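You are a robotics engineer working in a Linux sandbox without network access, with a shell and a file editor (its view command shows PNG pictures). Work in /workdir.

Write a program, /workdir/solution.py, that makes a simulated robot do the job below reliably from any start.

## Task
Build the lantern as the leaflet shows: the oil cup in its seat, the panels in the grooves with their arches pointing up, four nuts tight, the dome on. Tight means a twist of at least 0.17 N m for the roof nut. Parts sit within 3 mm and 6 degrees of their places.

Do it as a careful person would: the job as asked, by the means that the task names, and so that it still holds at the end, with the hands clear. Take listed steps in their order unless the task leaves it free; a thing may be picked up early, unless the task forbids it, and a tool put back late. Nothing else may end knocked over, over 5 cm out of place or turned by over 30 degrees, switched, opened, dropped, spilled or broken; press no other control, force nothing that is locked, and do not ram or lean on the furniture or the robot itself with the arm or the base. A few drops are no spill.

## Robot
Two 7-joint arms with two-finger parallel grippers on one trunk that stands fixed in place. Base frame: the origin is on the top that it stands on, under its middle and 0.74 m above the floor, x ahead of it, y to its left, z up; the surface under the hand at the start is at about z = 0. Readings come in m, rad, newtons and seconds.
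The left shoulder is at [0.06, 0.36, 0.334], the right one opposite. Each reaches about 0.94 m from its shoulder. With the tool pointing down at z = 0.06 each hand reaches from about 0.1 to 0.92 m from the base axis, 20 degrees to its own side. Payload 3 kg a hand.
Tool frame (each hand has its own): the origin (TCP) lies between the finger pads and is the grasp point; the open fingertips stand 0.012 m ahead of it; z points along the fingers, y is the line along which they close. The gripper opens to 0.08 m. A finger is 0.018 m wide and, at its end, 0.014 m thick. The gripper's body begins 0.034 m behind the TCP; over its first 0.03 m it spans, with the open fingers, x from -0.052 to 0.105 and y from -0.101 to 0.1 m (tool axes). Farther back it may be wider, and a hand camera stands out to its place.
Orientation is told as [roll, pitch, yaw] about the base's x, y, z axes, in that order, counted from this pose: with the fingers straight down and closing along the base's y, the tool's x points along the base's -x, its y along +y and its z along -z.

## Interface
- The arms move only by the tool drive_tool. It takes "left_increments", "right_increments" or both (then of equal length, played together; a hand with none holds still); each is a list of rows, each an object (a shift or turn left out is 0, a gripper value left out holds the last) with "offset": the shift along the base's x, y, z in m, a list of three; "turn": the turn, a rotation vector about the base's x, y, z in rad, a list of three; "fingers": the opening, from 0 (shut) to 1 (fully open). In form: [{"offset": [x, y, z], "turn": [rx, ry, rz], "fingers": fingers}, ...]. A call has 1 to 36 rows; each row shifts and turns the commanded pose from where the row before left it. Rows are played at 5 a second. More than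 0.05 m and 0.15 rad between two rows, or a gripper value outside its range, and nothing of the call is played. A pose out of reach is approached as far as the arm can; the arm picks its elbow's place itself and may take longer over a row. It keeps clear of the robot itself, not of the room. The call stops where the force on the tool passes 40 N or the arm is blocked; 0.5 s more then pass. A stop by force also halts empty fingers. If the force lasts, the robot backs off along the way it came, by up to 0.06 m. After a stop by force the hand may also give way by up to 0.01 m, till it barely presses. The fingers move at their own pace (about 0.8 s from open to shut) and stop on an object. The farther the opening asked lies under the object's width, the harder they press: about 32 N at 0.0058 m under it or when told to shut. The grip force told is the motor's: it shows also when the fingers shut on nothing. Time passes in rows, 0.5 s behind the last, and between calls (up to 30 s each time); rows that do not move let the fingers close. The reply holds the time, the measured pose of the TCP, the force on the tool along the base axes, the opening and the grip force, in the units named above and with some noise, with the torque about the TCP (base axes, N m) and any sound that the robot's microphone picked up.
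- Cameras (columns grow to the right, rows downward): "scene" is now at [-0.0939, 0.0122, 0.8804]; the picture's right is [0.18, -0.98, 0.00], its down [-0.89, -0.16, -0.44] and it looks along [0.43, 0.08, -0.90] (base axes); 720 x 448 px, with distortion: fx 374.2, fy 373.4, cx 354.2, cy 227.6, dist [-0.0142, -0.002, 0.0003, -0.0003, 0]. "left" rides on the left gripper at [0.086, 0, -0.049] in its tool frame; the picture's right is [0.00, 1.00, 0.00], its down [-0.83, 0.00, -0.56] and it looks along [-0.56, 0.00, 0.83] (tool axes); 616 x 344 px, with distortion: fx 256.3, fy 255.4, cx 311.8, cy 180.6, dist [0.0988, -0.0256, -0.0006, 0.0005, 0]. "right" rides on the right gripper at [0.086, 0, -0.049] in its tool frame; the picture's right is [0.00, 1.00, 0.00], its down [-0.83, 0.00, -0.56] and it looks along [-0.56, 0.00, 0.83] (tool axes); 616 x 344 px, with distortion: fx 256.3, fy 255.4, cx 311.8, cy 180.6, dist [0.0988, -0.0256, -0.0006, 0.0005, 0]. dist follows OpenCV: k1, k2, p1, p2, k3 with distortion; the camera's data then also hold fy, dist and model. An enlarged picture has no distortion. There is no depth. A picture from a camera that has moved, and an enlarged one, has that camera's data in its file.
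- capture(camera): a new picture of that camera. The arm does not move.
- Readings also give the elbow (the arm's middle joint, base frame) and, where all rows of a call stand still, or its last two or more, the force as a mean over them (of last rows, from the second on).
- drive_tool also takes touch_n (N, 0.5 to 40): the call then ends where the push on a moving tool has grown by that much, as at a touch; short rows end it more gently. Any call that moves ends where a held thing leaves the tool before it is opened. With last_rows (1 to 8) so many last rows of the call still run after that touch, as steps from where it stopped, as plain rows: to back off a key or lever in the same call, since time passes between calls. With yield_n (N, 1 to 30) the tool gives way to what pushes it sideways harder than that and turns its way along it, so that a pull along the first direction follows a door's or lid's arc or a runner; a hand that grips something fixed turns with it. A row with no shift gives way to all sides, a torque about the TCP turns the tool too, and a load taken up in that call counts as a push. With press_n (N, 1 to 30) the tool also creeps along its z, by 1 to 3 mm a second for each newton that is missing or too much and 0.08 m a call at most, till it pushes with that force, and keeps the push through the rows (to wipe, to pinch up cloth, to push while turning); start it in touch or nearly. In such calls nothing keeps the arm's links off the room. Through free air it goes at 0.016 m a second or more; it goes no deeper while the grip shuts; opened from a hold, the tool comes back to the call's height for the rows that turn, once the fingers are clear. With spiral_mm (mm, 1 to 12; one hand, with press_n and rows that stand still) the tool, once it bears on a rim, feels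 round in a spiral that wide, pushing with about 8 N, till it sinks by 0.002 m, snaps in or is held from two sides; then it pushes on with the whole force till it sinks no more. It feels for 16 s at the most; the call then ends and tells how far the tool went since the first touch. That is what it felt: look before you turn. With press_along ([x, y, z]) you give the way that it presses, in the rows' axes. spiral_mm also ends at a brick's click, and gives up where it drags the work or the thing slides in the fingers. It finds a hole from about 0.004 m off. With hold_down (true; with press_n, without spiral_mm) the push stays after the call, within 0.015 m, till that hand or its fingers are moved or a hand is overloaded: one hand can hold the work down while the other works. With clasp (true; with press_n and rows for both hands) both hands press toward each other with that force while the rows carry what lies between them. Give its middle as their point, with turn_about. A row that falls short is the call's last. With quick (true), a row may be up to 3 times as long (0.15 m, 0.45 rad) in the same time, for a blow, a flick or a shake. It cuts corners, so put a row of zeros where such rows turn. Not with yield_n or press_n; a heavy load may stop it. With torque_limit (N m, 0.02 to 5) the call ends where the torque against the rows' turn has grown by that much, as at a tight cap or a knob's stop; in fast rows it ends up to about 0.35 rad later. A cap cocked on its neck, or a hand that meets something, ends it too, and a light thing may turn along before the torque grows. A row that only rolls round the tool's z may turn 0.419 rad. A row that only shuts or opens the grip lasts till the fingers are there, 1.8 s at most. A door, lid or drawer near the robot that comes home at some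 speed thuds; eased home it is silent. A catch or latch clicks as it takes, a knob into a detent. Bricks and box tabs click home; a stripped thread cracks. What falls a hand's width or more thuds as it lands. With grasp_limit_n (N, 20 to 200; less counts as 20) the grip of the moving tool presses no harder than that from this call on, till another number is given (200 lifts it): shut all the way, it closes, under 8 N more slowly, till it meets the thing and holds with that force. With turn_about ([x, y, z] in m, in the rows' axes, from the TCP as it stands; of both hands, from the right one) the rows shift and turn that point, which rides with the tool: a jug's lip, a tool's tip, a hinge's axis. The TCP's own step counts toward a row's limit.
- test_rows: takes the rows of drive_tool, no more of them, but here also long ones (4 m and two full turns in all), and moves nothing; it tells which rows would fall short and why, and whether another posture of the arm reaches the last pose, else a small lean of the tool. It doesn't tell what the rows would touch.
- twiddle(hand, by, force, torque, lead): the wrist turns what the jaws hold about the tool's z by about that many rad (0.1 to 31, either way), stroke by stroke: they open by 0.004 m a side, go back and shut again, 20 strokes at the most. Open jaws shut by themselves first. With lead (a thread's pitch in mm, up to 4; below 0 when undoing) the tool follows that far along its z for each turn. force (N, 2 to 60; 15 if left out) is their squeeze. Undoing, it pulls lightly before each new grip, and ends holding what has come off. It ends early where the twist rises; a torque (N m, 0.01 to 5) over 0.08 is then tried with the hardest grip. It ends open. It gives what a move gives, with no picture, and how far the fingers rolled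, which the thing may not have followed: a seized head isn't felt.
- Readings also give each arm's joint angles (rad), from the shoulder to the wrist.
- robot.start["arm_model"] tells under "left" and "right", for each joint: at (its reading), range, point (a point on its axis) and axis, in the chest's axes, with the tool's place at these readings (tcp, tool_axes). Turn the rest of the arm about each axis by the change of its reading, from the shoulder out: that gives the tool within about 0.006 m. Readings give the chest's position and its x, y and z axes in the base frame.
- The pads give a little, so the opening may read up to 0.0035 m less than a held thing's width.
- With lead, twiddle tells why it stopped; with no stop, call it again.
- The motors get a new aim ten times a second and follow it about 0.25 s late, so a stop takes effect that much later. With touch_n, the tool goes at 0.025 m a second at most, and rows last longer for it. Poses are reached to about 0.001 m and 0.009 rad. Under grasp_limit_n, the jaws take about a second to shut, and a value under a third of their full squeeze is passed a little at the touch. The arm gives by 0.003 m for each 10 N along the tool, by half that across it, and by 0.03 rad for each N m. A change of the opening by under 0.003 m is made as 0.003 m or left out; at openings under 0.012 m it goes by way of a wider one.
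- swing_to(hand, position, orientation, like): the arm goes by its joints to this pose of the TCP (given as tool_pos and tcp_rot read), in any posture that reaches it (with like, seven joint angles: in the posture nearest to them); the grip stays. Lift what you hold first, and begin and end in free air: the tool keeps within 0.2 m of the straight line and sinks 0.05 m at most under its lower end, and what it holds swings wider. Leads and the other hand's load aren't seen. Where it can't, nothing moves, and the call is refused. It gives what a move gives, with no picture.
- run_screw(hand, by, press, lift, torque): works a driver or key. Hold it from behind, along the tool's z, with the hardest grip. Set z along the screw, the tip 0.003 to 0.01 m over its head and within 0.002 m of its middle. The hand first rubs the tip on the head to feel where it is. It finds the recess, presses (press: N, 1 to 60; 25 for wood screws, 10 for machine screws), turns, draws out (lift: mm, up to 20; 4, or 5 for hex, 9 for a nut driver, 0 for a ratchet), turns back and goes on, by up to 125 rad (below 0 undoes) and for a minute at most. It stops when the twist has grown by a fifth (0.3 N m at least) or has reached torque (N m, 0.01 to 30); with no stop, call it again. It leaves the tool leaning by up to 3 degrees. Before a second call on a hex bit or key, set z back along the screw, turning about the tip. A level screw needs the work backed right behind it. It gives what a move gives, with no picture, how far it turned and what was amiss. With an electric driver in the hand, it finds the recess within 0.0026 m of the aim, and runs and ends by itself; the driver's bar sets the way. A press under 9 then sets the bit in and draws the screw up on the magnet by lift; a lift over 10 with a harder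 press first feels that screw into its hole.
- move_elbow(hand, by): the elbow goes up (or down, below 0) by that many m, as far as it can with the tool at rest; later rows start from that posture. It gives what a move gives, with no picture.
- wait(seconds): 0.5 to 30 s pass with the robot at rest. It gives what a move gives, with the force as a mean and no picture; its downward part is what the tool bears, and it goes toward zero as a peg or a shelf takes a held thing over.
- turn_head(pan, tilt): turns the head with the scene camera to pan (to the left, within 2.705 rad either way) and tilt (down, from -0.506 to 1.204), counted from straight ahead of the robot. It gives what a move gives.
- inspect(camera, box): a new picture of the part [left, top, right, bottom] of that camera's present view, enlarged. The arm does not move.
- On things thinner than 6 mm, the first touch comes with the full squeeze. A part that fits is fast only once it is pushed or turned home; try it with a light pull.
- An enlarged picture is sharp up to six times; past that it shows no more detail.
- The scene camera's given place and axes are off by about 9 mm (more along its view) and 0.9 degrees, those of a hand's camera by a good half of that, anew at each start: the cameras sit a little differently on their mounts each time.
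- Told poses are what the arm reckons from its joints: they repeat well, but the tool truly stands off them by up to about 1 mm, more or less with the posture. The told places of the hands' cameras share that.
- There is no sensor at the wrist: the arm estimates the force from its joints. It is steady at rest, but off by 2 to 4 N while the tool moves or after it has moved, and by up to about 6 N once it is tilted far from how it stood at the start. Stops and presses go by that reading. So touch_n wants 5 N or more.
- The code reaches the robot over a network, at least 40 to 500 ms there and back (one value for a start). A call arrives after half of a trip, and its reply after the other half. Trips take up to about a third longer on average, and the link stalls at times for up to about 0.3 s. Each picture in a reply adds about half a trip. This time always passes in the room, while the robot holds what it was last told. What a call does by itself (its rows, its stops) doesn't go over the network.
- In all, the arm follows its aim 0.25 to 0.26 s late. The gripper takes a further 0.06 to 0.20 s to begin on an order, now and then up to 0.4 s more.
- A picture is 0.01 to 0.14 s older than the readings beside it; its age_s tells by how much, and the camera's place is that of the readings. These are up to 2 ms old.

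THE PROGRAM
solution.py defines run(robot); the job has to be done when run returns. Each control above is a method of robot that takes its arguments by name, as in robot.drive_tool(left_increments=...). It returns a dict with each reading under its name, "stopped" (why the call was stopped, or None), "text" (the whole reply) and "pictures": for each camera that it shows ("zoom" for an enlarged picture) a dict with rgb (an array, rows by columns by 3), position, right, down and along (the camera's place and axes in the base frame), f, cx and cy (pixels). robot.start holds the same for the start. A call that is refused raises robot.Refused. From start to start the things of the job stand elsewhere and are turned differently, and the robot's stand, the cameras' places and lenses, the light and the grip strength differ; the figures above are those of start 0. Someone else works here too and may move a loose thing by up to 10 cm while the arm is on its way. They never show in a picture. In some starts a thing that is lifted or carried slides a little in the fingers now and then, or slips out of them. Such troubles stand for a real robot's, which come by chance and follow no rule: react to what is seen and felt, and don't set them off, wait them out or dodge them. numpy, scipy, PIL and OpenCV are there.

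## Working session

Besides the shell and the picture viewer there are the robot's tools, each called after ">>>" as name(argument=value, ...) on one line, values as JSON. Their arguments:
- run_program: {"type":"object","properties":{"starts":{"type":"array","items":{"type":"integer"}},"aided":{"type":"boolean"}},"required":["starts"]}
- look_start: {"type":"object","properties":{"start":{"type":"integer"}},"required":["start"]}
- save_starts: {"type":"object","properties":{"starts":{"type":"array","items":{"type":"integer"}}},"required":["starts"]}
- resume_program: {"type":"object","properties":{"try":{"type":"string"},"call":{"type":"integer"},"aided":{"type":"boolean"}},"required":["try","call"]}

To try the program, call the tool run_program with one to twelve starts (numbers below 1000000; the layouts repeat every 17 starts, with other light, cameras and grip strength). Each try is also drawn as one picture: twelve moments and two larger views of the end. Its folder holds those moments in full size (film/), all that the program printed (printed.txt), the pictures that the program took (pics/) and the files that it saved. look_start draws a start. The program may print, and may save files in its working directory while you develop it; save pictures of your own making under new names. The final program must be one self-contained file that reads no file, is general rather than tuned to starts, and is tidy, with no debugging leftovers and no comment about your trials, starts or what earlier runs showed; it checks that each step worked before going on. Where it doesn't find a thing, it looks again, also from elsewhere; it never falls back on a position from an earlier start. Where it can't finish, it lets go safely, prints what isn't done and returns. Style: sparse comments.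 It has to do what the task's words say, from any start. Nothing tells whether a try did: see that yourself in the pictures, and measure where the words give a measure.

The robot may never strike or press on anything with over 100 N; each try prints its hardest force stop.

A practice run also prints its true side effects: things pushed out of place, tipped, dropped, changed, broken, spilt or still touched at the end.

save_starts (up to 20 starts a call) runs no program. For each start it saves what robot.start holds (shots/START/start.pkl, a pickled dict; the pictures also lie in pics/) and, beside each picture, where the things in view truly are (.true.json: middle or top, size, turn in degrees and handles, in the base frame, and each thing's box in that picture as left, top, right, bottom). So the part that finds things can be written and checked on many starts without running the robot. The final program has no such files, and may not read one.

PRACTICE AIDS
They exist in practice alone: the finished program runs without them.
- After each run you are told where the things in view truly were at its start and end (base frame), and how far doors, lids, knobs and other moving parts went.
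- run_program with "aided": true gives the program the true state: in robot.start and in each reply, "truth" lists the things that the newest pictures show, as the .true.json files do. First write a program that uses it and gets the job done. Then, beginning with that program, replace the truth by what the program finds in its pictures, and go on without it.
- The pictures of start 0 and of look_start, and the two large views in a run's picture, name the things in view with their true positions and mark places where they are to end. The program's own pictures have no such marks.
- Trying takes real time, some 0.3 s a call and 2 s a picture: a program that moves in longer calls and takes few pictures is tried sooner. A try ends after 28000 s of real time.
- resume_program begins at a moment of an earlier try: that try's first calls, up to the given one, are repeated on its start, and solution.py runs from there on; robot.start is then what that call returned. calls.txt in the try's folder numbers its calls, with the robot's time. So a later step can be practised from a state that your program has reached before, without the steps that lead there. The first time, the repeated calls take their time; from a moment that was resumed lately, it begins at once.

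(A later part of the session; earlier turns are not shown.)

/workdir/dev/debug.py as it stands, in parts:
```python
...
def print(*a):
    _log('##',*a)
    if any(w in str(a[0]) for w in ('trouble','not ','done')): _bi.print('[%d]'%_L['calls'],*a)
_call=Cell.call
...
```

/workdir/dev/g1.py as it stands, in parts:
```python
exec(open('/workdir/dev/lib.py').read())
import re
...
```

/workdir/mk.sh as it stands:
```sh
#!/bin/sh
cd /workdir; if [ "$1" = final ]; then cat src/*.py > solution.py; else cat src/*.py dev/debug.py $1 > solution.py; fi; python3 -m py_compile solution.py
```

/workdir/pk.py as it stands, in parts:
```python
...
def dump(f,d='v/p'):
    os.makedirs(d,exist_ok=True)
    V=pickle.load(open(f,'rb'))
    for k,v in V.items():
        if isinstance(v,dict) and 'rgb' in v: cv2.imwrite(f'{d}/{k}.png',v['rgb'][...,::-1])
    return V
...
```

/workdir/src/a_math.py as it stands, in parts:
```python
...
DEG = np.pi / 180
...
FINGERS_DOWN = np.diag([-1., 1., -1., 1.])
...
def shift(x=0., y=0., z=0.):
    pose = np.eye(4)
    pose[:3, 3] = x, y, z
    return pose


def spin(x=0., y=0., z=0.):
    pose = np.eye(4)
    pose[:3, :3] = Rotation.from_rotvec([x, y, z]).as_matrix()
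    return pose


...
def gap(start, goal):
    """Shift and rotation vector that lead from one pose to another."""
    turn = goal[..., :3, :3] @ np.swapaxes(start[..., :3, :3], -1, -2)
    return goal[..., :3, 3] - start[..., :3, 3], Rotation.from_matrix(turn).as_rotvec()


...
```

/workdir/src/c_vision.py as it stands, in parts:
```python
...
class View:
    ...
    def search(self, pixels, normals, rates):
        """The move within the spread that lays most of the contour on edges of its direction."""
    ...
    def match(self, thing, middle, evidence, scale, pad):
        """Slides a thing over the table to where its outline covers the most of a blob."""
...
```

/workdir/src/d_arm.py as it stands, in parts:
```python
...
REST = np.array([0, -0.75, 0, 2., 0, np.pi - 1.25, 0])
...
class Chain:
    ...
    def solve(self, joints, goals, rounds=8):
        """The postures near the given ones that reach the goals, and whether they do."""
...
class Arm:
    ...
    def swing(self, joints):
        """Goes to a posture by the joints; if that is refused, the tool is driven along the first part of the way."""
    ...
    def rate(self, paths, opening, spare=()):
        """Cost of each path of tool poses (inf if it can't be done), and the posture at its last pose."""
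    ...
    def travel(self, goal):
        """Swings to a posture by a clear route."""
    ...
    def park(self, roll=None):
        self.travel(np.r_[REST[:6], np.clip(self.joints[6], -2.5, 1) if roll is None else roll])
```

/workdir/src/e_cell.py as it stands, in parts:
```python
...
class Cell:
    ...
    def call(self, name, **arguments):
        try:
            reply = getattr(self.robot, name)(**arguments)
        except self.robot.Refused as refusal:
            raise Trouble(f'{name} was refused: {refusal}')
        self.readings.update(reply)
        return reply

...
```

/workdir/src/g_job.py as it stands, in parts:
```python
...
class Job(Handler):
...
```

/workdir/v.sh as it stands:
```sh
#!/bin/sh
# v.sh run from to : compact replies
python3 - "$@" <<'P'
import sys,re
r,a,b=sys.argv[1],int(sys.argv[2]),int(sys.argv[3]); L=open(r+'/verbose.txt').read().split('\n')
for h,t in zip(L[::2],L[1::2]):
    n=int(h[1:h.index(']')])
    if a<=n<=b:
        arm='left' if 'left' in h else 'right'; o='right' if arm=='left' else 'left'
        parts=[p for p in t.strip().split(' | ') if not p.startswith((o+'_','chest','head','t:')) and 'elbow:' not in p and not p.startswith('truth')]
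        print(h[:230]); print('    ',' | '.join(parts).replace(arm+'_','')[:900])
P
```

>>> run_program(starts=[0,1,3,4,6,7,8,14], aided=true)

```text
start 0: the program ran to its end; ended at 1175 s after 580 calls; force stops 1, the hardest at 40 N; side effects: none; picture: runs/025_start0/film.png
truly, at the start (base frame, m): lantern base middle [0.436, 0.186, 0.009], turned 117.0 degrees; oil cup middle [0.473, -0.128, 0.013], turned -3.0 degrees; lantern roof middle [0.437, 0.024, 0.009], turned -157.0 degrees; grooved post middle [0.251, 0.398, 0.064], turned -89.0 degrees; pierced panel middle [0.318, 0.419, 0.052], turned -90.0 degrees; grooved post middle [0.252, 0.346, 0.064], turned -89.0 degrees; pierced panel middle [0.358, 0.419, 0.052], turned -90.0 degrees; grooved post middle [0.252, 0.294, 0.064], turned -89.0 degrees; pierced panel middle [0.398, 0.419, 0.052], turned -90.0 degrees; grooved post middle [0.253, 0.242, 0.064], turned -89.0 degrees; pierced panel middle [0.438, 0.42, 0.052], turned -90.0 degrees; lantern dome middle [0.366, -0.313, 0.039], turned 72.0 degrees; roof nut middle [0.26, -0.088, 0.012], turned -47.0 degrees; roof nut middle [0.474, -0.229, 0.012], turned -112.0 degrees; roof nut middle [0.173, -0.201, 0.012], turned 14.0 degrees; roof nut middle [0.239, 0.006, 0.012], turned -176.0 degrees
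truly, at the end (base frame, m): lantern base middle [0.436, 0.185, 0.009], turned 116.0 degrees; lantern roof middle [0.437, 0.185, 0.114], turned -64.0 degrees; grooved post middle [0.456, 0.239, 0.06], turned -157.0 degrees; pierced panel middle [0.455, 0.149, 0.059], turned 27.0 degrees; grooved post middle [0.418, 0.131, 0.06], turned 23.0 degrees; pierced panel middle [0.419, 0.222, 0.059], turned 26.0 degrees; grooved post middle [0.382, 0.204, 0.06], turned -64.0 degrees; pierced panel middle [0.473, 0.203, 0.059], turned 116.0 degrees; grooved post middle [0.491, 0.166, 0.06], turned 113.0 degrees; pierced panel middle [0.399, 0.168, 0.059], turned 117.0 degrees; lantern dome middle [0.366, -0.313, 0.039], turned 72.0 degrees; roof nut middle [0.491, 0.166, 0.125], turned 67.0 degrees; roof nut middle [0.474, -0.229, 0.012], turned -112.0 degrees; roof nut middle [0.456, 0.239, 0.125], turned 3.0 degrees; roof nut middle [0.418, 0.131, 0.126], turned -120.0 degrees; post rack middle [0.252, 0.32, 0.008], turned -89.0 degrees
[55] trouble: stopped (left hand): the held thing left the tool; the commanded pose is now the measured one
[135] trouble: stopped (left hand): the held thing left the tool; the commanded pose is now the measured one
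[160] trouble: no hand can get at the nut
[161] trouble: no hand can get at the nut
[162] trouble: no hand can get at the nut
[162] trouble: no hand can get at the nut
[162] trouble: no hand can get at the nut
[162] trouble: no hand can get at the nut
[162] trouble: no hand can get at the nut
[162] trouble: no hand can get at the nut
[520] trouble: stopped in row 4 (right hand): the force on the tool passed its limit at 40 N (the readings are from after the stop); the commanded pose is now the measured one
[522] trouble: stopped in row 3 (right hand): the held thing left the tool; the commanded pose is now the measured one
[579] trouble: no hand can get at the nut
[580] trouble: no hand can get at the nut
[580] trouble: no hand can get at the nut
[580] trouble: no hand can get at the nut
[580] trouble: no hand can get at the nut
[580] trouble: no hand can get at the nut
[580] trouble: no hand can get at the nut
[580] trouble: no hand can get at the nut
[580] not finished: the nut could not be mounted

start 1: the program ran to its end; ended at 40 s after 28 calls; force stops 0; side effects: none; picture: runs/025_start1/film.png
truly, at the start (base frame, m): lantern base middle [0.611, 0.323, 0.009], turned -41.0 degrees; oil cup middle [0.39, 0.227, 0.013], turned 31.0 degrees; lantern roof middle [0.424, 0.047, 0.009], turned -91.0 degrees; pierced panel middle [0.325, 0.388, 0.052], turned -58.0 degrees; pierced panel middle [0.359, 0.409, 0.052], turned -58.0 degrees; pierced panel middle [0.393, 0.43, 0.052], turned -58.0 degrees; pierced panel middle [0.427, 0.451, 0.052], turned -58.0 degrees; lantern dome middle [0.5, 0.173, 0.039], turned -172.0 degrees; roof nut middle [0.46, -0.103, 0.012], turned -175.0 degrees; roof nut middle [0.274, 0.168, 0.012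], turned 99.0 degrees; roof nut middle [0.22, 0.192, 0.012], turned 13.0 degrees; roof nut middle [0.087, 0.101, 0.012], turned -175.0 degrees; panel rack middle [0.374, 0.419, 0.011], turned -58.0 degrees; post rack middle [0.22, 0.526, 0.008], turned -80.0 degrees; lantern leaflet middle [0.622, -0.238, 0.133], turned -92.0 degrees
truly, at the end (base frame, m): lantern base middle [0.611, 0.323, 0.009], turned -41.0 degrees; oil cup middle [0.39, 0.227, 0.013], turned 31.0 degrees; lantern roof middle [0.424, 0.047, 0.009], turned -91.0 degrees; grooved post middle [0.207, 0.602, 0.064], turned -80.0 degrees; pierced panel middle [0.325, 0.388, 0.052], turned -58.0 degrees; grooved post middle [0.216, 0.551, 0.064], turned -80.0 degrees; pierced panel middle [0.359, 0.409, 0.052], turned -58.0 degrees; grooved post middle [0.224, 0.5, 0.064], turned -80.0 degrees; pierced panel middle [0.393, 0.43, 0.052], turned -58.0 degrees; grooved post middle [0.233, 0.449, 0.064], turned -80.0 degrees; pierced panel middle [0.427, 0.451, 0.052], turned -58.0 degrees; lantern dome middle [0.5, 0.173, 0.039], turned -172.0 degrees; roof nut middle [0.46, -0.103, 0.012], turned -175.0 degrees; roof nut middle [0.274, 0.168, 0.012], turned 99.0 degrees; roof nut middle [0.22, 0.192, 0.012], turned 13.0 degrees; roof nut middle [0.087, 0.101, 0.012], turned -175.0 degrees
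[28] trouble: there is no place to build at
[28] trouble: there is no place to build at
[28] trouble: there is no place to build at
[28] trouble: there is no place to build at
[28] trouble: there is no place to build at
[28] trouble: there is no place to build at
[28] trouble: there is no place to build at
[28] trouble: there is no place to build at
[28] not finished: the base has no place to be built on

start 3: the program ran to its end; ended at 718 s after 453 calls; force stops 0; side effects: none; picture: runs/025_start3/film.png
truly, at the start (base frame, m): lantern base middle [0.314, 0.006, 0.009], turned 80.0 degrees; oil cup middle [0.253, -0.341, 0.013], turned 7.0 degrees; lantern roof middle [0.534, -0.056, 0.009], turned -90.0 degrees; grooved post middle [0.231, 0.311, 0.064], turned -112.0 degrees; pierced panel middle [0.302, 0.27, 0.052], turned -91.0 degrees; grooved post middle [0.211, 0.262, 0.064], turned -112.0 degrees; pierced panel middle [0.342, 0.27, 0.052], turned -91.0 degrees; grooved post middle [0.192, 0.214, 0.064], turned -112.0 degrees; pierced panel middle [0.382, 0.269, 0.052], turned -91.0 degrees; grooved post middle [0.172, 0.166, 0.064], turned -112.0 degrees; pierced panel middle [0.422, 0.269, 0.052], turned -91.0 degrees; lantern dome middle [0.439, -0.507, 0.039], turned 62.0 degrees; roof nut middle [0.472, -0.418, 0.012], turned -160.0 degrees; roof nut middle [0.271, -0.201, 0.012], turned 26.0 degrees; roof nut middle [0.397, -0.161, 0.012], turned 119.0 degrees; roof nut middle [0.358, -0.229, 0.012], turned 151.0 degrees
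truly, at the end (base frame, m): lantern base middle [0.314, 0.006, 0.009], turned 80.0 degrees; oil cup middle [0.315, 0.006, 0.026], turned 115.0 degrees; lantern roof middle [0.534, -0.056, 0.009], turned -90.0 degrees; grooved post middle [0.231, 0.311, 0.064], turned -112.0 degrees; pierced panel middle [0.302, 0.27, 0.052], turned -91.0 degrees; grooved post middle [0.211, 0.262, 0.064], turned -112.0 degrees; pierced panel middle [0.342, 0.27, 0.052], turned -91.0 degrees; grooved post middle [0.192, 0.214, 0.064], turned -112.0 degrees; pierced panel middle [0.382, 0.269, 0.052], turned -91.0 degrees; grooved post middle [0.172, 0.166, 0.064], turned -112.0 degrees; pierced panel middle [0.422, 0.269, 0.052], turned -91.0 degrees; lantern dome middle [0.439, -0.507, 0.039], turned 62.0 degrees; roof nut middle [0.337, -0.241, 0.012], turned 82.0 degrees; roof nut middle [0.54, 0.1, 0.017], turned -60.0 degrees; roof nut middle [0.577, 0.179, 0.017], turned -150.0 degrees; roof nut middle [0.423, -0.178, 0.017], turned -142.0 degrees
[88] trouble: the nut cannot be made out in the fingers
[90] trouble: the nut cannot be brought to its place as it is held
[92] trouble: the nut cannot be brought to its place as it is held
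[93] trouble: the nut cannot be brought to its place as it is held
[94] trouble: the nut cannot be brought to its place as it is held
[95] trouble: the nut cannot be brought to its place as it is held
[96] trouble: the nut cannot be brought to its place as it is held
[126] trouble: the nut is not where it was
[142] trouble: stopped in row 2 (left hand): the held thing left the tool; the commanded pose is now the measured one
[212] trouble: stopped in row 1 (left hand): the held thing left the tool; the commanded pose is now the measured one
[250] trouble: cannot find: cup
[284] trouble: cannot find: cup
[318] trouble: cannot find: cup
[352] trouble: cannot find: cup
[385] trouble: cannot find: cup
[419] trouble: cannot find: cup
[453] trouble: cannot find: cup
[453] not finished: the cup could not be mounted

start 4: the program ran to its end; ended at 505 s after 353 calls; force stops 0; side effects: none; picture: runs/025_start4/film.png
truly, at the start (base frame, m): lantern base middle [0.302, 0.08, 0.009], turned -31.0 degrees; oil cup middle [0.405, -0.207, 0.013], turned 143.0 degrees; lantern roof middle [0.333, -0.1, 0.009], turned -173.0 degrees; grooved post middle [0.264, 0.371, 0.064], turned -114.0 degrees; pierced panel middle [0.466, 0.288, 0.052], turned -104.0 degrees; grooved post middle [0.243, 0.323, 0.064], turned -114.0 degrees; pierced panel middle [0.505, 0.279, 0.052], turned -104.0 degrees; grooved post middle [0.223, 0.275, 0.064], turned -114.0 degrees; pierced panel middle [0.544, 0.269, 0.052], turned -104.0 degrees; grooved post middle [0.202, 0.228, 0.064], turned -114.0 degrees; pierced panel middle [0.583, 0.26, 0.052], turned -104.0 degrees; lantern dome middle [0.533, 0.002, 0.039], turned -57.0 degrees; roof nut middle [0.322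, -0.227, 0.012], turned 19.0 degrees; roof nut middle [0.402, -0.391, 0.012], turned -52.0 degrees; roof nut middle [0.232, -0.091, 0.012], turned 19.0 degrees; roof nut middle [0.179, 0.044, 0.012], turned -130.0 degrees
truly, at the end (base frame, m): lantern base middle [0.302, 0.08, 0.009], turned -31.0 degrees; oil cup middle [0.303, 0.08, 0.026], turned -127.0 degrees; lantern roof middle [0.333, -0.1, 0.009], turned -173.0 degrees; grooved post middle [0.246, 0.066, 0.06], turned -32.0 degrees; pierced panel middle [0.323, 0.114, 0.059], turned -31.0 degrees; grooved post middle [0.316, 0.023, 0.06], turned 59.0 degrees; pierced panel middle [0.337, 0.058, 0.059], turned 58.0 degrees; grooved post middle [0.358, 0.093, 0.06], turned 150.0 degrees; pierced panel middle [0.374, 0.146, 0.008], turned -25.0 degrees; grooved post middle [0.288, 0.136, 0.06], turned -121.0 degrees; pierced panel middle [0.596, 0.256, 0.051], turned -105.0 degrees; lantern dome middle [0.533, 0.002, 0.039], turned -57.0 degrees; roof nut middle [0.321, -0.239, 0.017], turned 57.0 degrees; roof nut middle [0.401, -0.443, 0.017], turned -58.0 degrees; roof nut middle [0.5, 0.121, 0.017], turned -176.0 degrees; roof nut middle [0.401, 0.441, 0.017], turned 29.0 degrees
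[339] trouble: stopped (right hand): the held thing left the tool; the commanded pose is now the measured one
[353] trouble: no hand can get at the panel
[353] trouble: no hand can get at the panel
[353] trouble: no hand can get at the panel
[353] trouble: no hand can get at the panel
[353] trouble: no hand can get at the panel
[353] trouble: no hand can get at the panel
[353] trouble: no hand can get at the panel
[353] not finished: the panel could not be mounted

start 6: the program ran to its end; ended at 761 s after 441 calls; force stops 0; side effects: none; picture: runs/025_start6/film.png
truly, at the start (base frame, m): lantern base middle [0.467, 0.321, 0.009], turned 147.0 degrees; oil cup middle [0.407, -0.131, 0.013], turned 87.0 degrees; lantern roof middle [0.351, 0.092, 0.009], turned -42.0 degrees; pierced panel middle [0.317, 0.542, 0.052], turned -117.0 degrees; pierced panel middle [0.353, 0.524, 0.052], turned -117.0 degrees; pierced panel middle [0.388, 0.506, 0.052], turned -117.0 degrees; grooved post middle [0.233, 0.533, 0.064], turned -78.0 degrees; pierced panel middle [0.424, 0.488, 0.052], turned -117.0 degrees; lantern dome middle [0.147, 0.161, 0.039], turned -93.0 degrees; roof nut middle [0.31, 0.256, 0.012], turned -145.0 degrees; roof nut middle [0.524, 0.147, 0.012], turned 39.0 degrees; roof nut middle [0.168, 0.273, 0.012], turned 17.0 degrees; roof nut middle [0.201, 0.09, 0.012], turned 125.0 degrees; lantern leaflet middle [0.573, -0.124, 0.133], turned -88.0 degrees; panel rack middle [0.369, 0.516, 0.011], turned -117.0 degrees
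truly, at the end (base frame, m): lantern base middle [0.468, 0.321, 0.009], turned 147.0 degrees; oil cup middle [0.468, 0.321, 0.026], turned -67.0 degrees; lantern roof middle [0.468, 0.322, 0.114], turned -33.0 degrees; grooved post middle [0.456, 0.378, 0.06], turned -127.0 degrees; pierced panel middle [0.503, 0.299, 0.059], turned -123.0 degrees; grooved post middle [0.48, 0.265, 0.06], turned 57.0 degrees; pierced panel middle [0.49, 0.356, 0.059], turned 148.0 degrees; grooved post middle [0.411, 0.309, 0.06], turned -33.0 degrees; pierced panel middle [0.446, 0.287, 0.059], turned 148.0 degrees; grooved post middle [0.525, 0.333, 0.06], turned 147.0 degrees; pierced panel middle [0.433, 0.343, 0.059], turned -122.0 degrees; lantern dome middle [0.147, 0.161, 0.039], turned -93.0 degrees; roof nut middle [0.241, 0.022, 0.017], turned 61.0 degrees; roof nut middle [0.524, 0.147, 0.012], turned 39.0 degrees; roof nut middle [0.168, 0.273, 0.012], turned 17.0 degrees; roof nut middle [0.456, 0.378, 0.125], turned -14.0 degrees
[64] trouble: no hand can get at the nut
[65] trouble: no hand can get at the nut
[66] trouble: no hand can get at the nut
[66] trouble: no hand can get at the nut
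[66] trouble: no hand can get at the nut
[66] trouble: no hand can get at the nut
[66] trouble: no hand can get at the nut
[66] trouble: no hand can get at the nut
[66] trouble: no hand can get at the nut
[66] trouble: no hand can get at the nut
[66] trouble: no hand can get at the nut
[66] trouble: no hand can get at the nut
[66] trouble: no hand can get at the nut
[66] trouble: no hand can get at the nut
[66] trouble: no hand can get at the nut
[66] trouble: no hand can get at the nut
[120] trouble: the post rack is not where it was
[404] trouble: no clear way for the left arm
[440] trouble: no hand can get at the nut
[441] trouble: no hand can get at the nut
[441] trouble: no hand can get at the nut
[441] trouble: no hand can get at the nut
[441] trouble: no hand can get at the nut
[441] trouble: no hand can get at the nut
[441] trouble: no hand can get at the nut
[441] trouble: no hand can get at the nut
[441] not finished: the nut could not be mounted

start 7: the program ran to its end; ended at 681 s after 480 calls; force stops 0; side effects: none; picture: runs/025_start7/film.png
truly, at the start (base frame, m): lantern base middle [0.402, -0.268, 0.009], turned -106.0 degrees; oil cup middle [0.463, -0.407, 0.013], turned -37.0 degrees; lantern roof middle [0.43, 0.043, 0.009], turned -112.0 degrees; grooved post middle [0.289, 0.308, 0.064], turned -106.0 degrees; pierced panel middle [0.42, 0.242, 0.052], turned -73.0 degrees; grooved post middle [0.274, 0.258, 0.064], turned -106.0 degrees; pierced panel middle [0.458, 0.254, 0.052], turned -73.0 degrees; grooved post middle [0.26, 0.208, 0.064], turned -106.0 degrees; pierced panel middle [0.497, 0.266, 0.052], turned -73.0 degrees; grooved post middle [0.246, 0.158, 0.064], turned -106.0 degrees; pierced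 panel middle [0.535, 0.277, 0.052], turned -73.0 degrees; lantern dome middle [0.295, -0.407, 0.039], turned -87.0 degrees; roof nut middle [0.288, -0.306, 0.012], turned 149.0 degrees; roof nut middle [0.381, -0.141, 0.012], turned -82.0 degrees; roof nut middle [0.17, -0.241, 0.012], turned -80.0 degrees; roof nut middle [0.235, -0.174, 0.012], turned 89.0 degrees
truly, at the end (base frame, m): lantern base middle [0.402, -0.268, 0.009], turned -106.0 degrees; oil cup middle [0.403, -0.267, 0.026], turned 174.0 degrees; lantern roof middle [0.402, -0.267, 0.114], turned -16.0 degrees; grooved post middle [0.453, -0.239, 0.06], turned 164.0 degrees; pierced panel middle [0.442, -0.278, 0.059], turned -105.0 degrees; grooved post middle [0.374, -0.217, 0.06], turned -106.0 degrees; pierced panel middle [0.413, -0.228, 0.059], turned -15.0 degrees; grooved post middle [0.431, -0.319, 0.06], turned 74.0 degrees; pierced panel middle [0.362, -0.256, 0.059], turned -105.0 degrees; grooved post middle [0.351, -0.296, 0.06], turned -16.0 degrees; pierced panel middle [0.391, -0.307, 0.059], turned -16.0 degrees; lantern dome middle [0.295, -0.407, 0.039], turned -87.0 degrees; roof nut middle [0.577, 0.059, 0.017], turned -157.0 degrees; roof nut middle [0.383, -0.078, 0.017], turned 33.0 degrees; roof nut middle [0.17, -0.241, 0.012], turned -80.0 degrees; roof nut middle [0.3, -0.04, 0.017], turned 59.0 degrees
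[30] trouble: the left hand fell short of its goal
[31] trouble: no hand can get at the nut
[32] trouble: the left hand fell short of its goal
[33] trouble: the left hand fell short of its goal
[34] trouble: the left hand fell short of its goal
[35] trouble: the left hand fell short of its goal
[36] trouble: the left hand fell short of its goal
[37] trouble: the left hand fell short of its goal
[152] trouble: the cup is not where it was
[479] trouble: no hand can get at the nut
[480] trouble: no hand can get at the nut
[480] trouble: no hand can get at the nut
[480] trouble: no hand can get at the nut
[480] trouble: no hand can get at the nut
[480] trouble: no hand can get at the nut
[480] trouble: no hand can get at the nut
[480] trouble: no hand can get at the nut
[480] not finished: the nut could not be mounted

start 8: the program ran to its end; ended at 260 s after 131 calls; force stops 0; side effects: none; picture: runs/025_start8/film.png
truly, at the start (base frame, m): lantern base middle [0.354, 0.011, 0.009], turned -28.0 degrees; oil cup middle [0.184, -0.42, 0.013], turned 14.0 degrees; lantern roof middle [0.596, -0.147, 0.009], turned 100.0 degrees; grooved post middle [0.212, 0.265, 0.064], turned -120.0 degrees; pierced panel middle [0.344, 0.226, 0.052], turned -94.0 degrees; grooved post middle [0.186, 0.221, 0.064], turned -120.0 degrees; pierced panel middle [0.384, 0.223, 0.052], turned -94.0 degrees; grooved post middle [0.16, 0.176, 0.064], turned -120.0 degrees; pierced panel middle [0.424, 0.221, 0.052], turned -94.0 degrees; grooved post middle [0.134, 0.131, 0.064], turned -120.0 degrees; pierced panel middle [0.463, 0.218, 0.052], turned -94.0 degrees; lantern dome middle [0.279, -0.246, 0.039], turned 98.0 degrees; roof nut middle [0.383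, -0.407, 0.012], turned -91.0 degrees; roof nut middle [0.367, -0.463, 0.012], turned -60.0 degrees; roof nut middle [0.193, -0.229, 0.012], turned -176.0 degrees; roof nut middle [0.485, -0.141, 0.012], turned -72.0 degrees
truly, at the end (base frame, m): lantern base middle [0.353, 0.01, 0.009], turned -31.0 degrees; oil cup middle [0.184, -0.42, 0.013], turned 14.0 degrees; lantern roof middle [0.596, -0.147, 0.009], turned 100.0 degrees; grooved post middle [0.212, 0.265, 0.064], turned -120.0 degrees; pierced panel middle [0.344, 0.226, 0.052], turned -94.0 degrees; grooved post middle [0.186, 0.221, 0.064], turned -120.0 degrees; pierced panel middle [0.384, 0.223, 0.052], turned -94.0 degrees; grooved post middle [0.16, 0.176, 0.064], turned -120.0 degrees; pierced panel middle [0.424, 0.221, 0.052], turned -94.0 degrees; grooved post middle [0.134, 0.131, 0.064], turned -120.0 degrees; pierced panel middle [0.463, 0.218, 0.052], turned -94.0 degrees; lantern dome middle [0.279, -0.246, 0.039], turned 98.0 degrees; roof nut middle [0.383, -0.407, 0.012], turned -91.0 degrees; roof nut middle [0.367, -0.463, 0.012], turned -60.0 degrees; roof nut middle [0.578, 0.059, 0.017], turned -148.0 degrees; roof nut middle [0.578, -0.023, 0.017], turned -150.0 degrees
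[33] trouble: stopped in row 4 (right hand): the held thing left the tool; the commanded pose is now the measured one
[47] trouble: there is no place to build at
[88] trouble: no hand can get at the nut
[89] trouble: no hand can get at the nut
[90] trouble: no hand can get at the nut
[90] trouble: no hand can get at the nut
[90] trouble: no hand can get at the nut
[90] trouble: no hand can get at the nut
[90] trouble: no hand can get at the nut
[90] trouble: no hand can get at the nut
[90] trouble: no hand can get at the nut
[90] trouble: no hand can get at the nut
[90] trouble: no hand can get at the nut
[90] trouble: no hand can get at the nut
[90] trouble: no hand can get at the nut
[90] trouble: no hand can get at the nut
[90] trouble: no hand can get at the nut
[90] trouble: no hand can get at the nut
[129] trouble: no hand can get at the cup
[130] trouble: no hand can get at the cup
[131] trouble: no hand can get at the cup
[131] trouble: no hand can get at the cup
[131] trouble: no hand can get at the cup
[131] trouble: no hand can get at the cup
[131] trouble: no hand can get at the cup
[131] trouble: no hand can get at the cup
[131] not finished: the cup could not be mounted

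start 14: the program ran to its end; ended at 178 s after 70 calls; force stops 0; side effects: none; picture: runs/025_start14/film.png
truly, at the start (base frame, m): lantern base middle [0.183, -0.181, 0.009], turned -144.0 degrees; oil cup middle [0.434, -0.272, 0.013], turned 2.0 degrees; lantern roof middle [0.479, -0.1, 0.009], turned -152.0 degrees; grooved post middle [0.142, 0.188, 0.064], turned -78.0 degrees; pierced panel middle [0.486, 0.052, 0.052], turned -90.0 degrees; grooved post middle [0.153, 0.137, 0.064], turned -78.0 degrees; pierced panel middle [0.526, 0.052, 0.052], turned -90.0 degrees; grooved post middle [0.164, 0.086, 0.064], turned -78.0 degrees; pierced panel middle [0.566, 0.052, 0.052], turned -90.0 degrees; grooved post middle [0.175, 0.036, 0.064], turned -78.0 degrees; pierced panel middle [0.606, 0.051, 0.052], turned -90.0 degrees; lantern dome middle [0.478, -0.358, 0.039], turned 13.0 degrees; roof nut middle [0.641, -0.202, 0.012], turned 175.0 degrees; roof nut middle [0.354, -0.248, 0.012], turned 54.0 degrees; roof nut middle [0.343, -0.165, 0.012], turned 12.0 degrees; roof nut middle [0.334, -0.51, 0.012], turned 137.0 degrees
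truly, at the end (base frame, m): lantern base middle [0.185, -0.179, 0.009], turned -142.0 degrees; oil cup middle [0.434, -0.272, 0.013], turned 2.0 degrees; lantern roof middle [0.479, -0.1, 0.009], turned -152.0 degrees; grooved post middle [0.142, 0.188, 0.064], turned -78.0 degrees; pierced panel middle [0.486, 0.052, 0.052], turned -90.0 degrees; grooved post middle [0.153, 0.137, 0.064], turned -78.0 degrees; pierced panel middle [0.526, 0.052, 0.052], turned -90.0 degrees; grooved post middle [0.164, 0.086, 0.064], turned -78.0 degrees; pierced panel middle [0.566, 0.052, 0.052], turned -90.0 degrees; grooved post middle [0.175, 0.036, 0.064], turned -78.0 degrees; pierced panel middle [0.606, 0.051, 0.052], turned -90.0 degrees; lantern dome middle [0.478, -0.358, 0.039], turned 13.0 degrees; roof nut middle [0.641, -0.202, 0.012], turned 175.0 degrees; roof nut middle [0.354, -0.248, 0.012], turned 54.0 degrees; roof nut middle [0.343, -0.165, 0.012], turned 12.0 degrees; roof nut middle [0.334, -0.51, 0.012], turned 137.0 degrees
[21] trouble: there is no place to build at
[31] trouble: stopped in row 4 (left hand): the held thing left the tool; the commanded pose is now the measured one
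[38] trouble: there is no place to build at
[38] trouble: there is no place to build at
[38] trouble: there is no place to build at
[48] trouble: stopped in row 4 (left hand): the held thing left the tool; the commanded pose is now the measured one
[64] trouble: stopped in row 4 (left hand): the held thing left the tool; the commanded pose is now the measured one
[70] trouble: there is no place to build at
[70] not finished: the base has no place to be built on
```

```bash
cd /workdir; sed -i "s/if any(w in str(a\[0\]) for w in ('trouble','not ','done'))/if any(w in str(a[0]) for w in ('not fin','not done','not t','not s'))/" dev/debug.py; cat > slips.py <<'P'
import sys,re
for r in sys.argv[1:]:
    L=open(r+'/verbose.txt').read().split('\n'); H,T=L[::2],L[1::2]; log=open(r+'/log.txt').read().split('\n')
    for k,(h,t) in enumerate(zip(H,T)):
        if 'left the tool' in t:
            n=int(h[1:h.index(']')]); arm='left' if 'left' in h else 'right'
            g=lambda t,key: re.search(arm+'_'+key+r': (\[.*?\]|\S+)',t)[1]
            kind=[l for l in log if re.match(r'\[(\d+) \d+s\] fetch',l) and int(l[1:l.index(' ')])<n][-1].split()
            print(r[5:],n,kind[3],'fetched@'+kind[0][1:],h.split()[1],'prev',g(T[k-1],'tool_pos'),g(T[k-1],'opening'),g(T[k-1],'grasp_force'),'now',g(t,'tool_pos'),g(t,'opening'),g(t,'grasp_force'),'thud' in t)
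P
python3 slips.py runs/025_*; awk -F'[][ ]' '$2>=505 && $2<=524' runs/025_start0/log.txt | cut -c1-140; ./v.sh runs/025_start0 519 520 | cut -c1-330
```

```text
025_start0 55 nut fetched@43 swing_to prev [0.2317, -0.1098, 0.1237] 0.0244 32.1 now [0.2748, -0.0851, 0.2157] 0.0 22.8 True
025_start0 135 nut fetched@123 swing_to prev [0.2383, 0.0102, 0.0896] 0.0241 32.0 now [0.2411, 0.0157, 0.0901] 0.0 22.8 False
025_start0 522 nut fetched@509 drive_tool prev [0.2651, 0.021, 0.0398] 0.0096 31.9 now [0.2649, 0.02, 0.0738] 0.0 24.9 False
025_start14 31 base fetched@21 drive_tool prev [0.1821, -0.1808, 0.0271] 0.0298 38.7 now [0.1822, -0.1808, 0.0416] 0.0 30.2 False
025_start14 48 base fetched@38 drive_tool prev [0.1824, -0.1787, 0.027] 0.0298 38.8 now [0.182, -0.1792, 0.0428] 0.0 27.8 False
025_start14 64 base fetched@55 drive_tool prev [0.1805, -0.1775, 0.0268] 0.0298 38.6 now [0.18, -0.1782, 0.0468] 0.0 21.2 False
025_start3 142 nut fetched@132 drive_tool prev [0.3794, -0.223, 0.0375] 0.024 43.3 now [0.3797, -0.2236, 0.0883] 0.0 33.6 False
025_start3 212 cup fetched@195 drive_tool prev [0.3128, 0.0057, 0.0517] 0.0394 0.1 now [0.3129, 0.0068, 0.0514] 0.0 33.1 False
025_start4 339 panel fetched@329 swing_to prev [0.5531, 0.2637, 0.2242] 0.0019 33.1 now [0.3713, 0.193, 0.2388] 0.0 25.6 True
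025_start8 33 base fetched@23 drive_tool prev [0.3537, 0.0103, 0.0261] 0.0303 26.2 now [0.3532, 0.0105, 0.0425] 0.0 20.3 False
[505 970s] STOP twiddle the twist at the wrist rose to the torque asked for
[505 970s] ## twiddle the twist at the wrist rose to the torque asked for
[505 970s] release left nut base 
[509 974s]   fit v509 base 0.53 mv [-0.4 -0.8  0. ] [ 0.  0. -1.] err [ 1.3 -0.1  0. ] -0.1 tilt 0.0/0
[509 974s]   fit v509 nut 0.66 mv [-1.   0.1  0. ] [0. 0. 0.] err [ 0.5  0.  -0.3] 0.0 tilt 0.0/0
[509 974s] choose ('nut', 0.95, 'right', array([-0.08,  0.42,  1.03,  2.57, -0.83,  0.49, -1.22]), 'tilt 0') cpu 0.9
[509 974s] fetch nut right  
[514 984s]   fit v514 nut 0.68 mv [ 1.7 -0.8  0. ] [0. 0. 0.] err [ 1.3 -1.4 -0.3] 0.0 tilt 0.0/0
[516 986s]   fit v516 nut 0.63 mv [ 0.1 -0.   0. ] [0. 0. 0.] err [ 1.4 -1.5 -0.3] 0.0 tilt 0.0/0
[520 992s] STOP drive_tool stopped in row 4 (right hand): the force on the tool passed its limit at 40 N (the readings are from after the st
[520 992s] ## trouble: stopped in row 4 (right hand): the force on the tool passed its limit at 40 N (the readings are from after the stop);
[520 992s] recover
[522 994s] STOP drive_tool stopped in row 3 (right hand): the held thing left the tool; the commanded pose is now the measured one
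[522 994s] ## trouble: stopped in row 3 (right hand): the held thing left the tool; the commanded pose is now the measured one
[522 994s] recover
[519] drive_tool {'right_increments': '1 rows sum [0 0 0] [0. 0. 0.] [0.0]'} 
     tool_pos: [0.2645, 0.0189, 0.0163] | tcp_rot: [0.0, 0.0, 2.883] | contact_force: [-1.3, 0.3, 1.7] | mean force: [-1.29, 0.53, 1.86] | wrist_torque: [-0.01, -0.1, 0.06] | opening: 0.0244 | grasp_force: 32.0 | joint angles: [0.182, 0.595, 0.702, 2.475, -1.117, 0.414, -1.011] | right joints allow a turn about the tool's z of: 
[520] drive_tool {'right_increments': '4 rows sum [ 0.  0. 20.] [0. 0. 0.] []'} 
     tool_pos: [0.2651, 0.021, 0.0398] | tcp_rot: [-0.005, 0.002, 2.885] | contact_force: [-0.8, -2.3, 16.5] | wrist_torque: [-0.05, 0.07, -0.02] | opening: 0.0096 | grasp_force: 31.8 | joint angles: [0.119, 0.532, 0.782, 2.506, -1.028, 0.431, -1.075] | right joints allow a turn about the tool's z of: [4.712, -2.618] | stops so 
```

```bash
cd /workdir; ./v.sh runs/025_start7 28 30 | cut -c1-620 | tail -4; ./v.sh runs/025_start14 29 31 | cut -c1-260; grep -h "map_room\|site cost " runs/02[45]_*/log.txt | cut -c1-130; ls runs/025_start4/film
```

```text
[28] swing_to {'hand': 'left', 'position': [0.17, -0.231, 0.088], 'orientation': [-0.0, 0.262, 1.722], 'like': [1.216, 0.493, 0.143, 2.199, -0.233, 0.198, -3.004]} 
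     tool_pos: [0.1693, -0.2307, 0.0876] | tcp_rot: [-0.002, 0.256, 1.719] | contact_force: [-0.6, -1.3, -0.2] | wrist_torque: [0.08, -0.1, -0.03] | opening: 0.0802 | grasp_force: 0.0 | joint angles: [1.171, 0.497, 0.182, 2.192, -0.3, 0.209, -2.957]
[30] drive_tool {'left_increments': '2 rows sum [  0.34  -8.52 -40.4 ] [-0.35  0.06  1.52] [np.float64(0.5)]'} 
     tool_pos: [0.1701, -0.2357, 0.0625] | tcp_rot: [0.004, 0.267, 1.738] | contact_force: [0.2, -2.8, -1.2] | wrist_torque: [0.24, -0.11, -0.01] | opening: 0.0399 | grasp_force: 0.0 | joint angles: [1.201, 0.569, 0.147, 2.161, -0.326, 0.159, -2.915] | left hand out of reach, approached as far as the arm can: row 2 (row 2: the arm would meet the robot's body; short by 0.015 m and 0.017 rad) | left joints allow a turn about the tool's z of: [0.0, 0.0]
[29] drive_tool {'left_increments': '2 rows sum [-0.98  0.28 -5.6 ] [-0.11 -0.04 -0.23] []', 'touch_n': 7} 
     tool_pos: [0.1819, -0.1805, 0.027] | tcp_rot: [0.002, 0.21, 0.113] | contact_force: [-1.3, 2.3, 3.6] | wrist_torque: [-0.23, -0.1, 0.11] | opening: 0.0441 | grasp_force: 0.0 | joint angles: [0.92, 0.623, 0.374, 2.143, -0.024, 0.457, 1.37] | left joints al
[30] drive_tool {'left_increments': '1 rows sum [0 0 0] [0. 0. 0.] [0.0]'} 
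     tool_pos: [0.1821, -0.1808, 0.0271] | tcp_rot: [0.002, 0.21, 0.113] | contact_force: [-1.6, 2.5, 5.5] | mean force: [-1.53, 2.37, 4.8] | wrist_torque: [-0.16, -0.1, 0.12] | opening: 0.0298 | grasp_force: 38.7 | joint angles: [0.92, 0.625, 0.374, 2.143, -0
[31] drive_tool {'left_increments': '5 rows sum [ 0.  0. 20.] [0. 0. 0.] []'} 
     tool_pos: [0.1822, -0.1808, 0.0416] | tcp_rot: [0.002, 0.21, 0.115] | contact_force: [-0.3, 2.7, -0.5] | wrist_torque: [-0.23, 0.03, 0.1] | opening: 0.0 | grasp_force: 30.2 | joint angles: [0.911, 0.588, 0.386, 2.154, -0.014, 0.482, 1.367] | left joints a
[23 26s] map_room (np.float64(0.745), np.float64(0.62), np.float64(-0.78), [(array([ 0.5 , -0.26]), 2)]) cpu 0.0
[23 26s] ## site cost 2.40568315428364
[22 28s] map_room (np.float64(0.745), np.float64(0.72), np.float64(-0.68), [(array([ 0.48, -0.2 ]), -2)]) cpu 0.0
[22 28s] ## site cost 0.9715184549797183
[22 26s] map_room (np.float64(0.74), np.float64(0.82), np.float64(-0.58), [(array([0.55, 0.04]), 0)]) cpu 0.0
[22 26s] ## site cost 2.8260371951552594
[24 34s] map_room (np.float64(0.74), np.float64(0.915), np.float64(-0.48), [(array([ 0.53, -0.03]), -1)]) cpu 0.0
[28 38s] ## site cost inf
[28 38s] ## site cost inf
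[28 38s] ## site cost inf
[28 38s] ## site cost inf
[28 38s] ## site cost inf
[28 38s] ## site cost inf
[28 38s] ## site cost inf
[28 38s] ## site cost inf
[21 31s] map_room (np.float64(0.745), np.float64(0.52), np.float64(-0.875), [(array([ 0.54, -0.43]), -5)]) cpu 0.0
[21 31s] ## site cost inf
[21 31s] ## site cost inf
[38 84s] ## site cost inf
[38 84s] ## site cost inf
[38 84s] ## site cost inf
[38 84s] ## site cost inf
[55 138s] ## site cost inf
[70 176s] ## site cost inf
[24 25s] map_room (np.float64(0.74), np.float64(0.67), np.float64(-0.725), [(array([ 0.55, -0.24]), 0)]) cpu 0.0
[24 25s] ## site cost 2.071323746447141
[26 27s] map_room (np.float64(0.75), np.float64(0.72), np.float64(-0.68), [(array([ 0.47, -0.07]), 11)]) cpu 0.0
[26 27s] ## site cost 2.0160494769473933
[22 27s] map_room (np.float64(0.695), np.float64(0.965), np.float64(-0.43), [(array([0.47, 0.09]), 1)]) cpu 0.0
[22 27s] ## site cost 2.1839228937464696
[25 26s] map_room (np.float64(0.745), np.float64(0.72), np.float64(-0.68), [(array([ 0.55, -0.12]), 0)]) cpu 0.0
[25 26s] ## site cost 1.9451767706980552
[23 26s] map_room (np.float64(0.745), np.float64(0.62), np.float64(-0.775), [(array([ 0.43, -0.28]), 7)]) cpu 0.0
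[23 26s] ## site cost inf
[47 88s] ## site cost inf
[47 88s] ## site cost 4.076066688155317
00_0s.png
01_27s.png
02_63s.png
03_87s.png
04_113s.png
05_140s.png
06_178s.png
07_224s.png
08_277s.png
09_343s.png
10_428s.png
11_505s.png
```

```bash
cd /workdir; cat > dev/x3.py <<'P'
def _run(robot):
    job=Job(robot); c=job.cell
    lift = [{'offset': [-0.01, 0, 0.04]}] * 3
    c.call('drive_tool', left_increments=lift, right_increments=lift)
    for arm in c.arms: arm.swing(REST)
    out=[]
    def probe(arm,centre,bearing,z,yaw,tilt,r0,r1):
        u=np.array([np.cos(bearing),np.sin(bearing),0])
        R=spin(z=bearing+yaw)@spin(y=tilt)@FINGERS_DOWN
        a=shift(*(centre+r0*u+[0,0,z]))@R; b=shift(*(centre+r1*u+[0,0,z]))@R
        cost,post=arm.rate(np.array([[a]]),.04)
        if not np.isfinite(cost[0]): return
        if np.abs(post[0]-arm.joints).max()>.02:
            hov=arm.chain.solve(post,(shift(z=.22)@a)[None])[0][0]
            try: arm.travel(hov)
            except Trouble as t: print('skip',t); return
        w,r=gap(arm.pose,a)
        rows=[{'offset':w.tolist(),'turn':r.tolist(),'fingers':.5},{'offset':(b-a)[:3,3].tolist()}]
        rep=c.call('test_rows',**{arm.name+'_increments':rows})
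        out.append(dict(arm=arm.name,a=a,b=b,text=rep['text'],joints=arm.joints,args=(bearing/DEG,z,yaw/DEG,tilt/DEG)))
        _pk.dump(out,open('probe.pkl','wb'))
    c.fixtures=[(shift(.7+ 0.995), (1, 3, 0, -1, 3)),(shift(-0.02), (0.07, 0.05, 0.05, 0, 0.9)), (shift(0.02), (0.07, 0.04, 0.02, 0, 0.2)),(shift(y=1.7), (3, 1, 0, -1, 3))]
    col=np.array([.06,-.36,0]); L,R=c.arms
    for bearing in (0,45,90):
        for yaw in (0,45,90,180):
            for z,tilt in ((.02,0),(.1,0)):
                probe(L,col,bearing*DEG,z,yaw*DEG,tilt*DEG,.27,.08)
    for bearing in (0,-45):
        for yaw in (0,90,180):
            probe(L,np.zeros(3),bearing*DEG,.02,yaw*DEG,0,.27,.05)
    L.park()
    for bearing in (0,45,90):
        for yaw,tilt in ((0,0),(180,0),(180,-20),(180,-40),(0,20),(0,40),(90,0)):
            for z in (.02,.1):
                probe(R,col,bearing*DEG,z,yaw*DEG,tilt*DEG,.33,.08)
P
./mk.sh dev/x3.py
```

```text
(no output)
```

>>> run_program(starts=[7])

```text
start 7: the program ran to its end; ended at 174 s after 130 calls; force stops 0; side effects: none; picture: runs/026_start7/film.png
truly, at the start (base frame, m): lantern base middle [0.402, -0.268, 0.009], turned -106.0 degrees; oil cup middle [0.463, -0.407, 0.013], turned -37.0 degrees; lantern roof middle [0.43, 0.043, 0.009], turned -112.0 degrees; grooved post middle [0.289, 0.308, 0.064], turned -106.0 degrees; pierced panel middle [0.42, 0.242, 0.052], turned -73.0 degrees; grooved post middle [0.274, 0.258, 0.064], turned -106.0 degrees; pierced panel middle [0.458, 0.254, 0.052], turned -73.0 degrees; grooved post middle [0.26, 0.208, 0.064], turned -106.0 degrees; pierced panel middle [0.497, 0.266, 0.052], turned -73.0 degrees; grooved post middle [0.246, 0.158, 0.064], turned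 -106.0 degrees; pierced panel middle [0.535, 0.277, 0.052], turned -73.0 degrees; lantern dome middle [0.295, -0.407, 0.039], turned -87.0 degrees; roof nut middle [0.288, -0.306, 0.012], turned 149.0 degrees; roof nut middle [0.381, -0.141, 0.012], turned -82.0 degrees; roof nut middle [0.17, -0.241, 0.012], turned -80.0 degrees; roof nut middle [0.235, -0.174, 0.012], turned 89.0 degrees
truly, at the end (base frame, m): lantern base middle [0.402, -0.268, 0.009], turned -106.0 degrees; lantern roof middle [0.43, 0.043, 0.009], turned -112.0 degrees; grooved post middle [0.289, 0.308, 0.064], turned -106.0 degrees; pierced panel middle [0.42, 0.242, 0.052], turned -73.0 degrees; grooved post middle [0.274, 0.258, 0.064], turned -106.0 degrees; pierced panel middle [0.458, 0.254, 0.052], turned -73.0 degrees; grooved post middle [0.26, 0.208, 0.064], turned -106.0 degrees; pierced panel middle [0.497, 0.266, 0.052], turned -73.0 degrees; grooved post middle [0.246, 0.158, 0.064], turned -106.0 degrees; pierced panel middle [0.535, 0.277, 0.052], turned -73.0 degrees; lantern dome middle [0.295, -0.407, 0.039], turned -87.0 degrees; roof nut middle [0.288, -0.306, 0.012], turned 149.0 degrees; roof nut middle [0.381, -0.141, 0.012], turned -82.0 degrees; roof nut middle [0.17, -0.241, 0.012], turned -80.0 degrees; roof nut middle [0.235, -0.174, 0.012], turned 89.0 degrees
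```

```bash
cd /workdir; cat > dev/k2.py <<'P'
exec(open('/workdir/dev/lib.py').read())
import re
O=pickle.load(open('runs/026_start7/probe.pkl','rb'))
print(O[0]['text'][:600])
for o in O:
    t=o['text']; m=re.findall(r'row (\d): (.*?); short by ([\d.]+) m and ([\d.]+)',t)
    end=norm(o['b'][:2,3]-([.06,-.36] if norm(o['b'][:2,3])>.1 else 0))
    print(o['arm'][0],'%4.0f %.2f %4.0f %4.0f'%o['args'],[(r,w.replace('the arm would meet','')[:32],round(end+float(s),3),a) for r,w,s,a in m][-1:] or t[:80])
P
python3 dev/k2.py
```

```text
left hand would fall short: row 2 (row 2: the arm would meet the robot's body; short by 0.131 m and 0.0 rad; no clear posture reaches the last pose from here)
l    0 0.02    0    0 [('2', " the robot's body", np.float64(0.211), '0.0')]
l    0 0.02   90    0 [('2', " the robot's body", np.float64(0.202), '0.0')]
l    0 0.10   90    0 [('2', " the robot's body", np.float64(0.202), '0.0')]
l    0 0.02  180    0 [('2', " the robot's body", np.float64(0.154), '0.0')]
l    0 0.10  180    0 [('2', ' the other arm', np.float64(0.163), '0.0')]
l   45 0.02    0    0 [('2', " the robot's body", np.float64(0.215), '0.0')]
l   45 0.10    0    0 [('2', " the robot's body", np.float64(0.202), '0.0')]
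l   45 0.02   45    0 [('2', " the robot's body", np.float64(0.178), '0.0')]
l   45 0.10   45    0 [('2', " the robot's body", np.float64(0.172), '0.0')]
l   45 0.02   90    0 [('2', " the robot's body", np.float64(0.206), '0.0')]
l   45 0.02  180    0 [('2', " the robot's body", np.float64(0.157), '0.0')]
l    0 0.02    0    0 [('2', " the robot's body", np.float64(0.142), '0.0')]
l    0 0.02   90    0 [('2', " the robot's body", np.float64(0.134), '0.0')]
l    0 0.02  180    0 [('2', " the robot's body", np.float64(0.086), '0.0')]
l  -45 0.02  180    0 [('2', " the robot's body", np.float64(0.086), '0.0')]
r    0 0.02    0    0 [('2', " the robot's body", np.float64(0.211), '0.0')]
r    0 0.10    0    0 [('2', 'joint 4 at its end (1 is at the ', np.float64(0.258), '0.0')]
r    0 0.02  180    0 [('2', " the robot's body", np.float64(0.154), '0.0')]
r    0 0.10  180    0 [('2', " the robot's body", np.float64(0.28), '0.0')]
r    0 0.02  180  -20 [('2', 'joint 4 at its end (1 is at the ', np.float64(0.202), '0.0')]
r    0 0.10  180  -20 [('2', 'joint 4 at its end (1 is at the ', np.float64(0.224), '0.0')]
r    0 0.10  180  -40 [('2', 'joint 4, 7 at its end (1 is at t', np.float64(0.132), '0.0')]
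r    0 0.02    0   20 [('2', 'joint 4 at its end (1 is at the ', np.float64(0.204), '0.0')]
r    0 0.10    0   20 [('2', 'joint 4 at its end (1 is at the ', np.float64(0.193), '0.0')]
r    0 0.02    0   40 [('2', " the robot's body", np.float64(0.144), '0.0')]
r    0 0.10    0   40 [('2', " the robot's body", np.float64(0.118), '0.0')]
r    0 0.02   90    0 [('2', " the robot's body", np.float64(0.207), '0.0')]
r    0 0.10   90    0 [('2', 'joint 4 at its end (1 is at the ', np.float64(0.258), '0.0')]
r   45 0.02    0    0 [('2', 'joint 4, 6 at its end (1 is at t', np.float64(0.213), '0.0')]
r   45 0.10    0    0 [('2', 'joint 4 at its end (1 is at the ', np.float64(0.256), '0.0')]
r   45 0.02  180    0 [('2', " the robot's body", np.float64(0.157), '0.0')]
r   45 0.10  180    0 [('2', 'joint 4 at its end (1 is at the ', np.float64(0.298), '0.0')]
r   45 0.02  180  -20 [('2', 'joint 4 at its end (1 is at the ', np.float64(0.201), '0.0')]
r   45 0.10  180  -20 [('2', 'joint 4 at its end (1 is at the ', np.float64(0.226), '0.0')]
r   45 0.10  180  -40 [('2', 'joint 4, 7 at its end (1 is at t', np.float64(0.134), '0.0')]
r   45 0.02    0   20 [('2', " the robot's body", np.float64(0.184), '0.0')]
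r   45 0.10    0   20 [('2', 'joint 4 at its end (1 is at the ', np.float64(0.182), '0.0')]
r   45 0.02    0   40 [('2', " the robot's body", np.float64(0.148), '0.0')]
r   45 0.10    0   40 [('2', " the robot's body", np.float64(0.111), '0.0')]
r   45 0.02   90    0 [('2', " the robot's body", np.float64(0.209), '0.0')]
r   45 0.10   90    0 [('2', 'joint 4 at its end (1 is at the ', np.float64(0.257), '0.0')]
```

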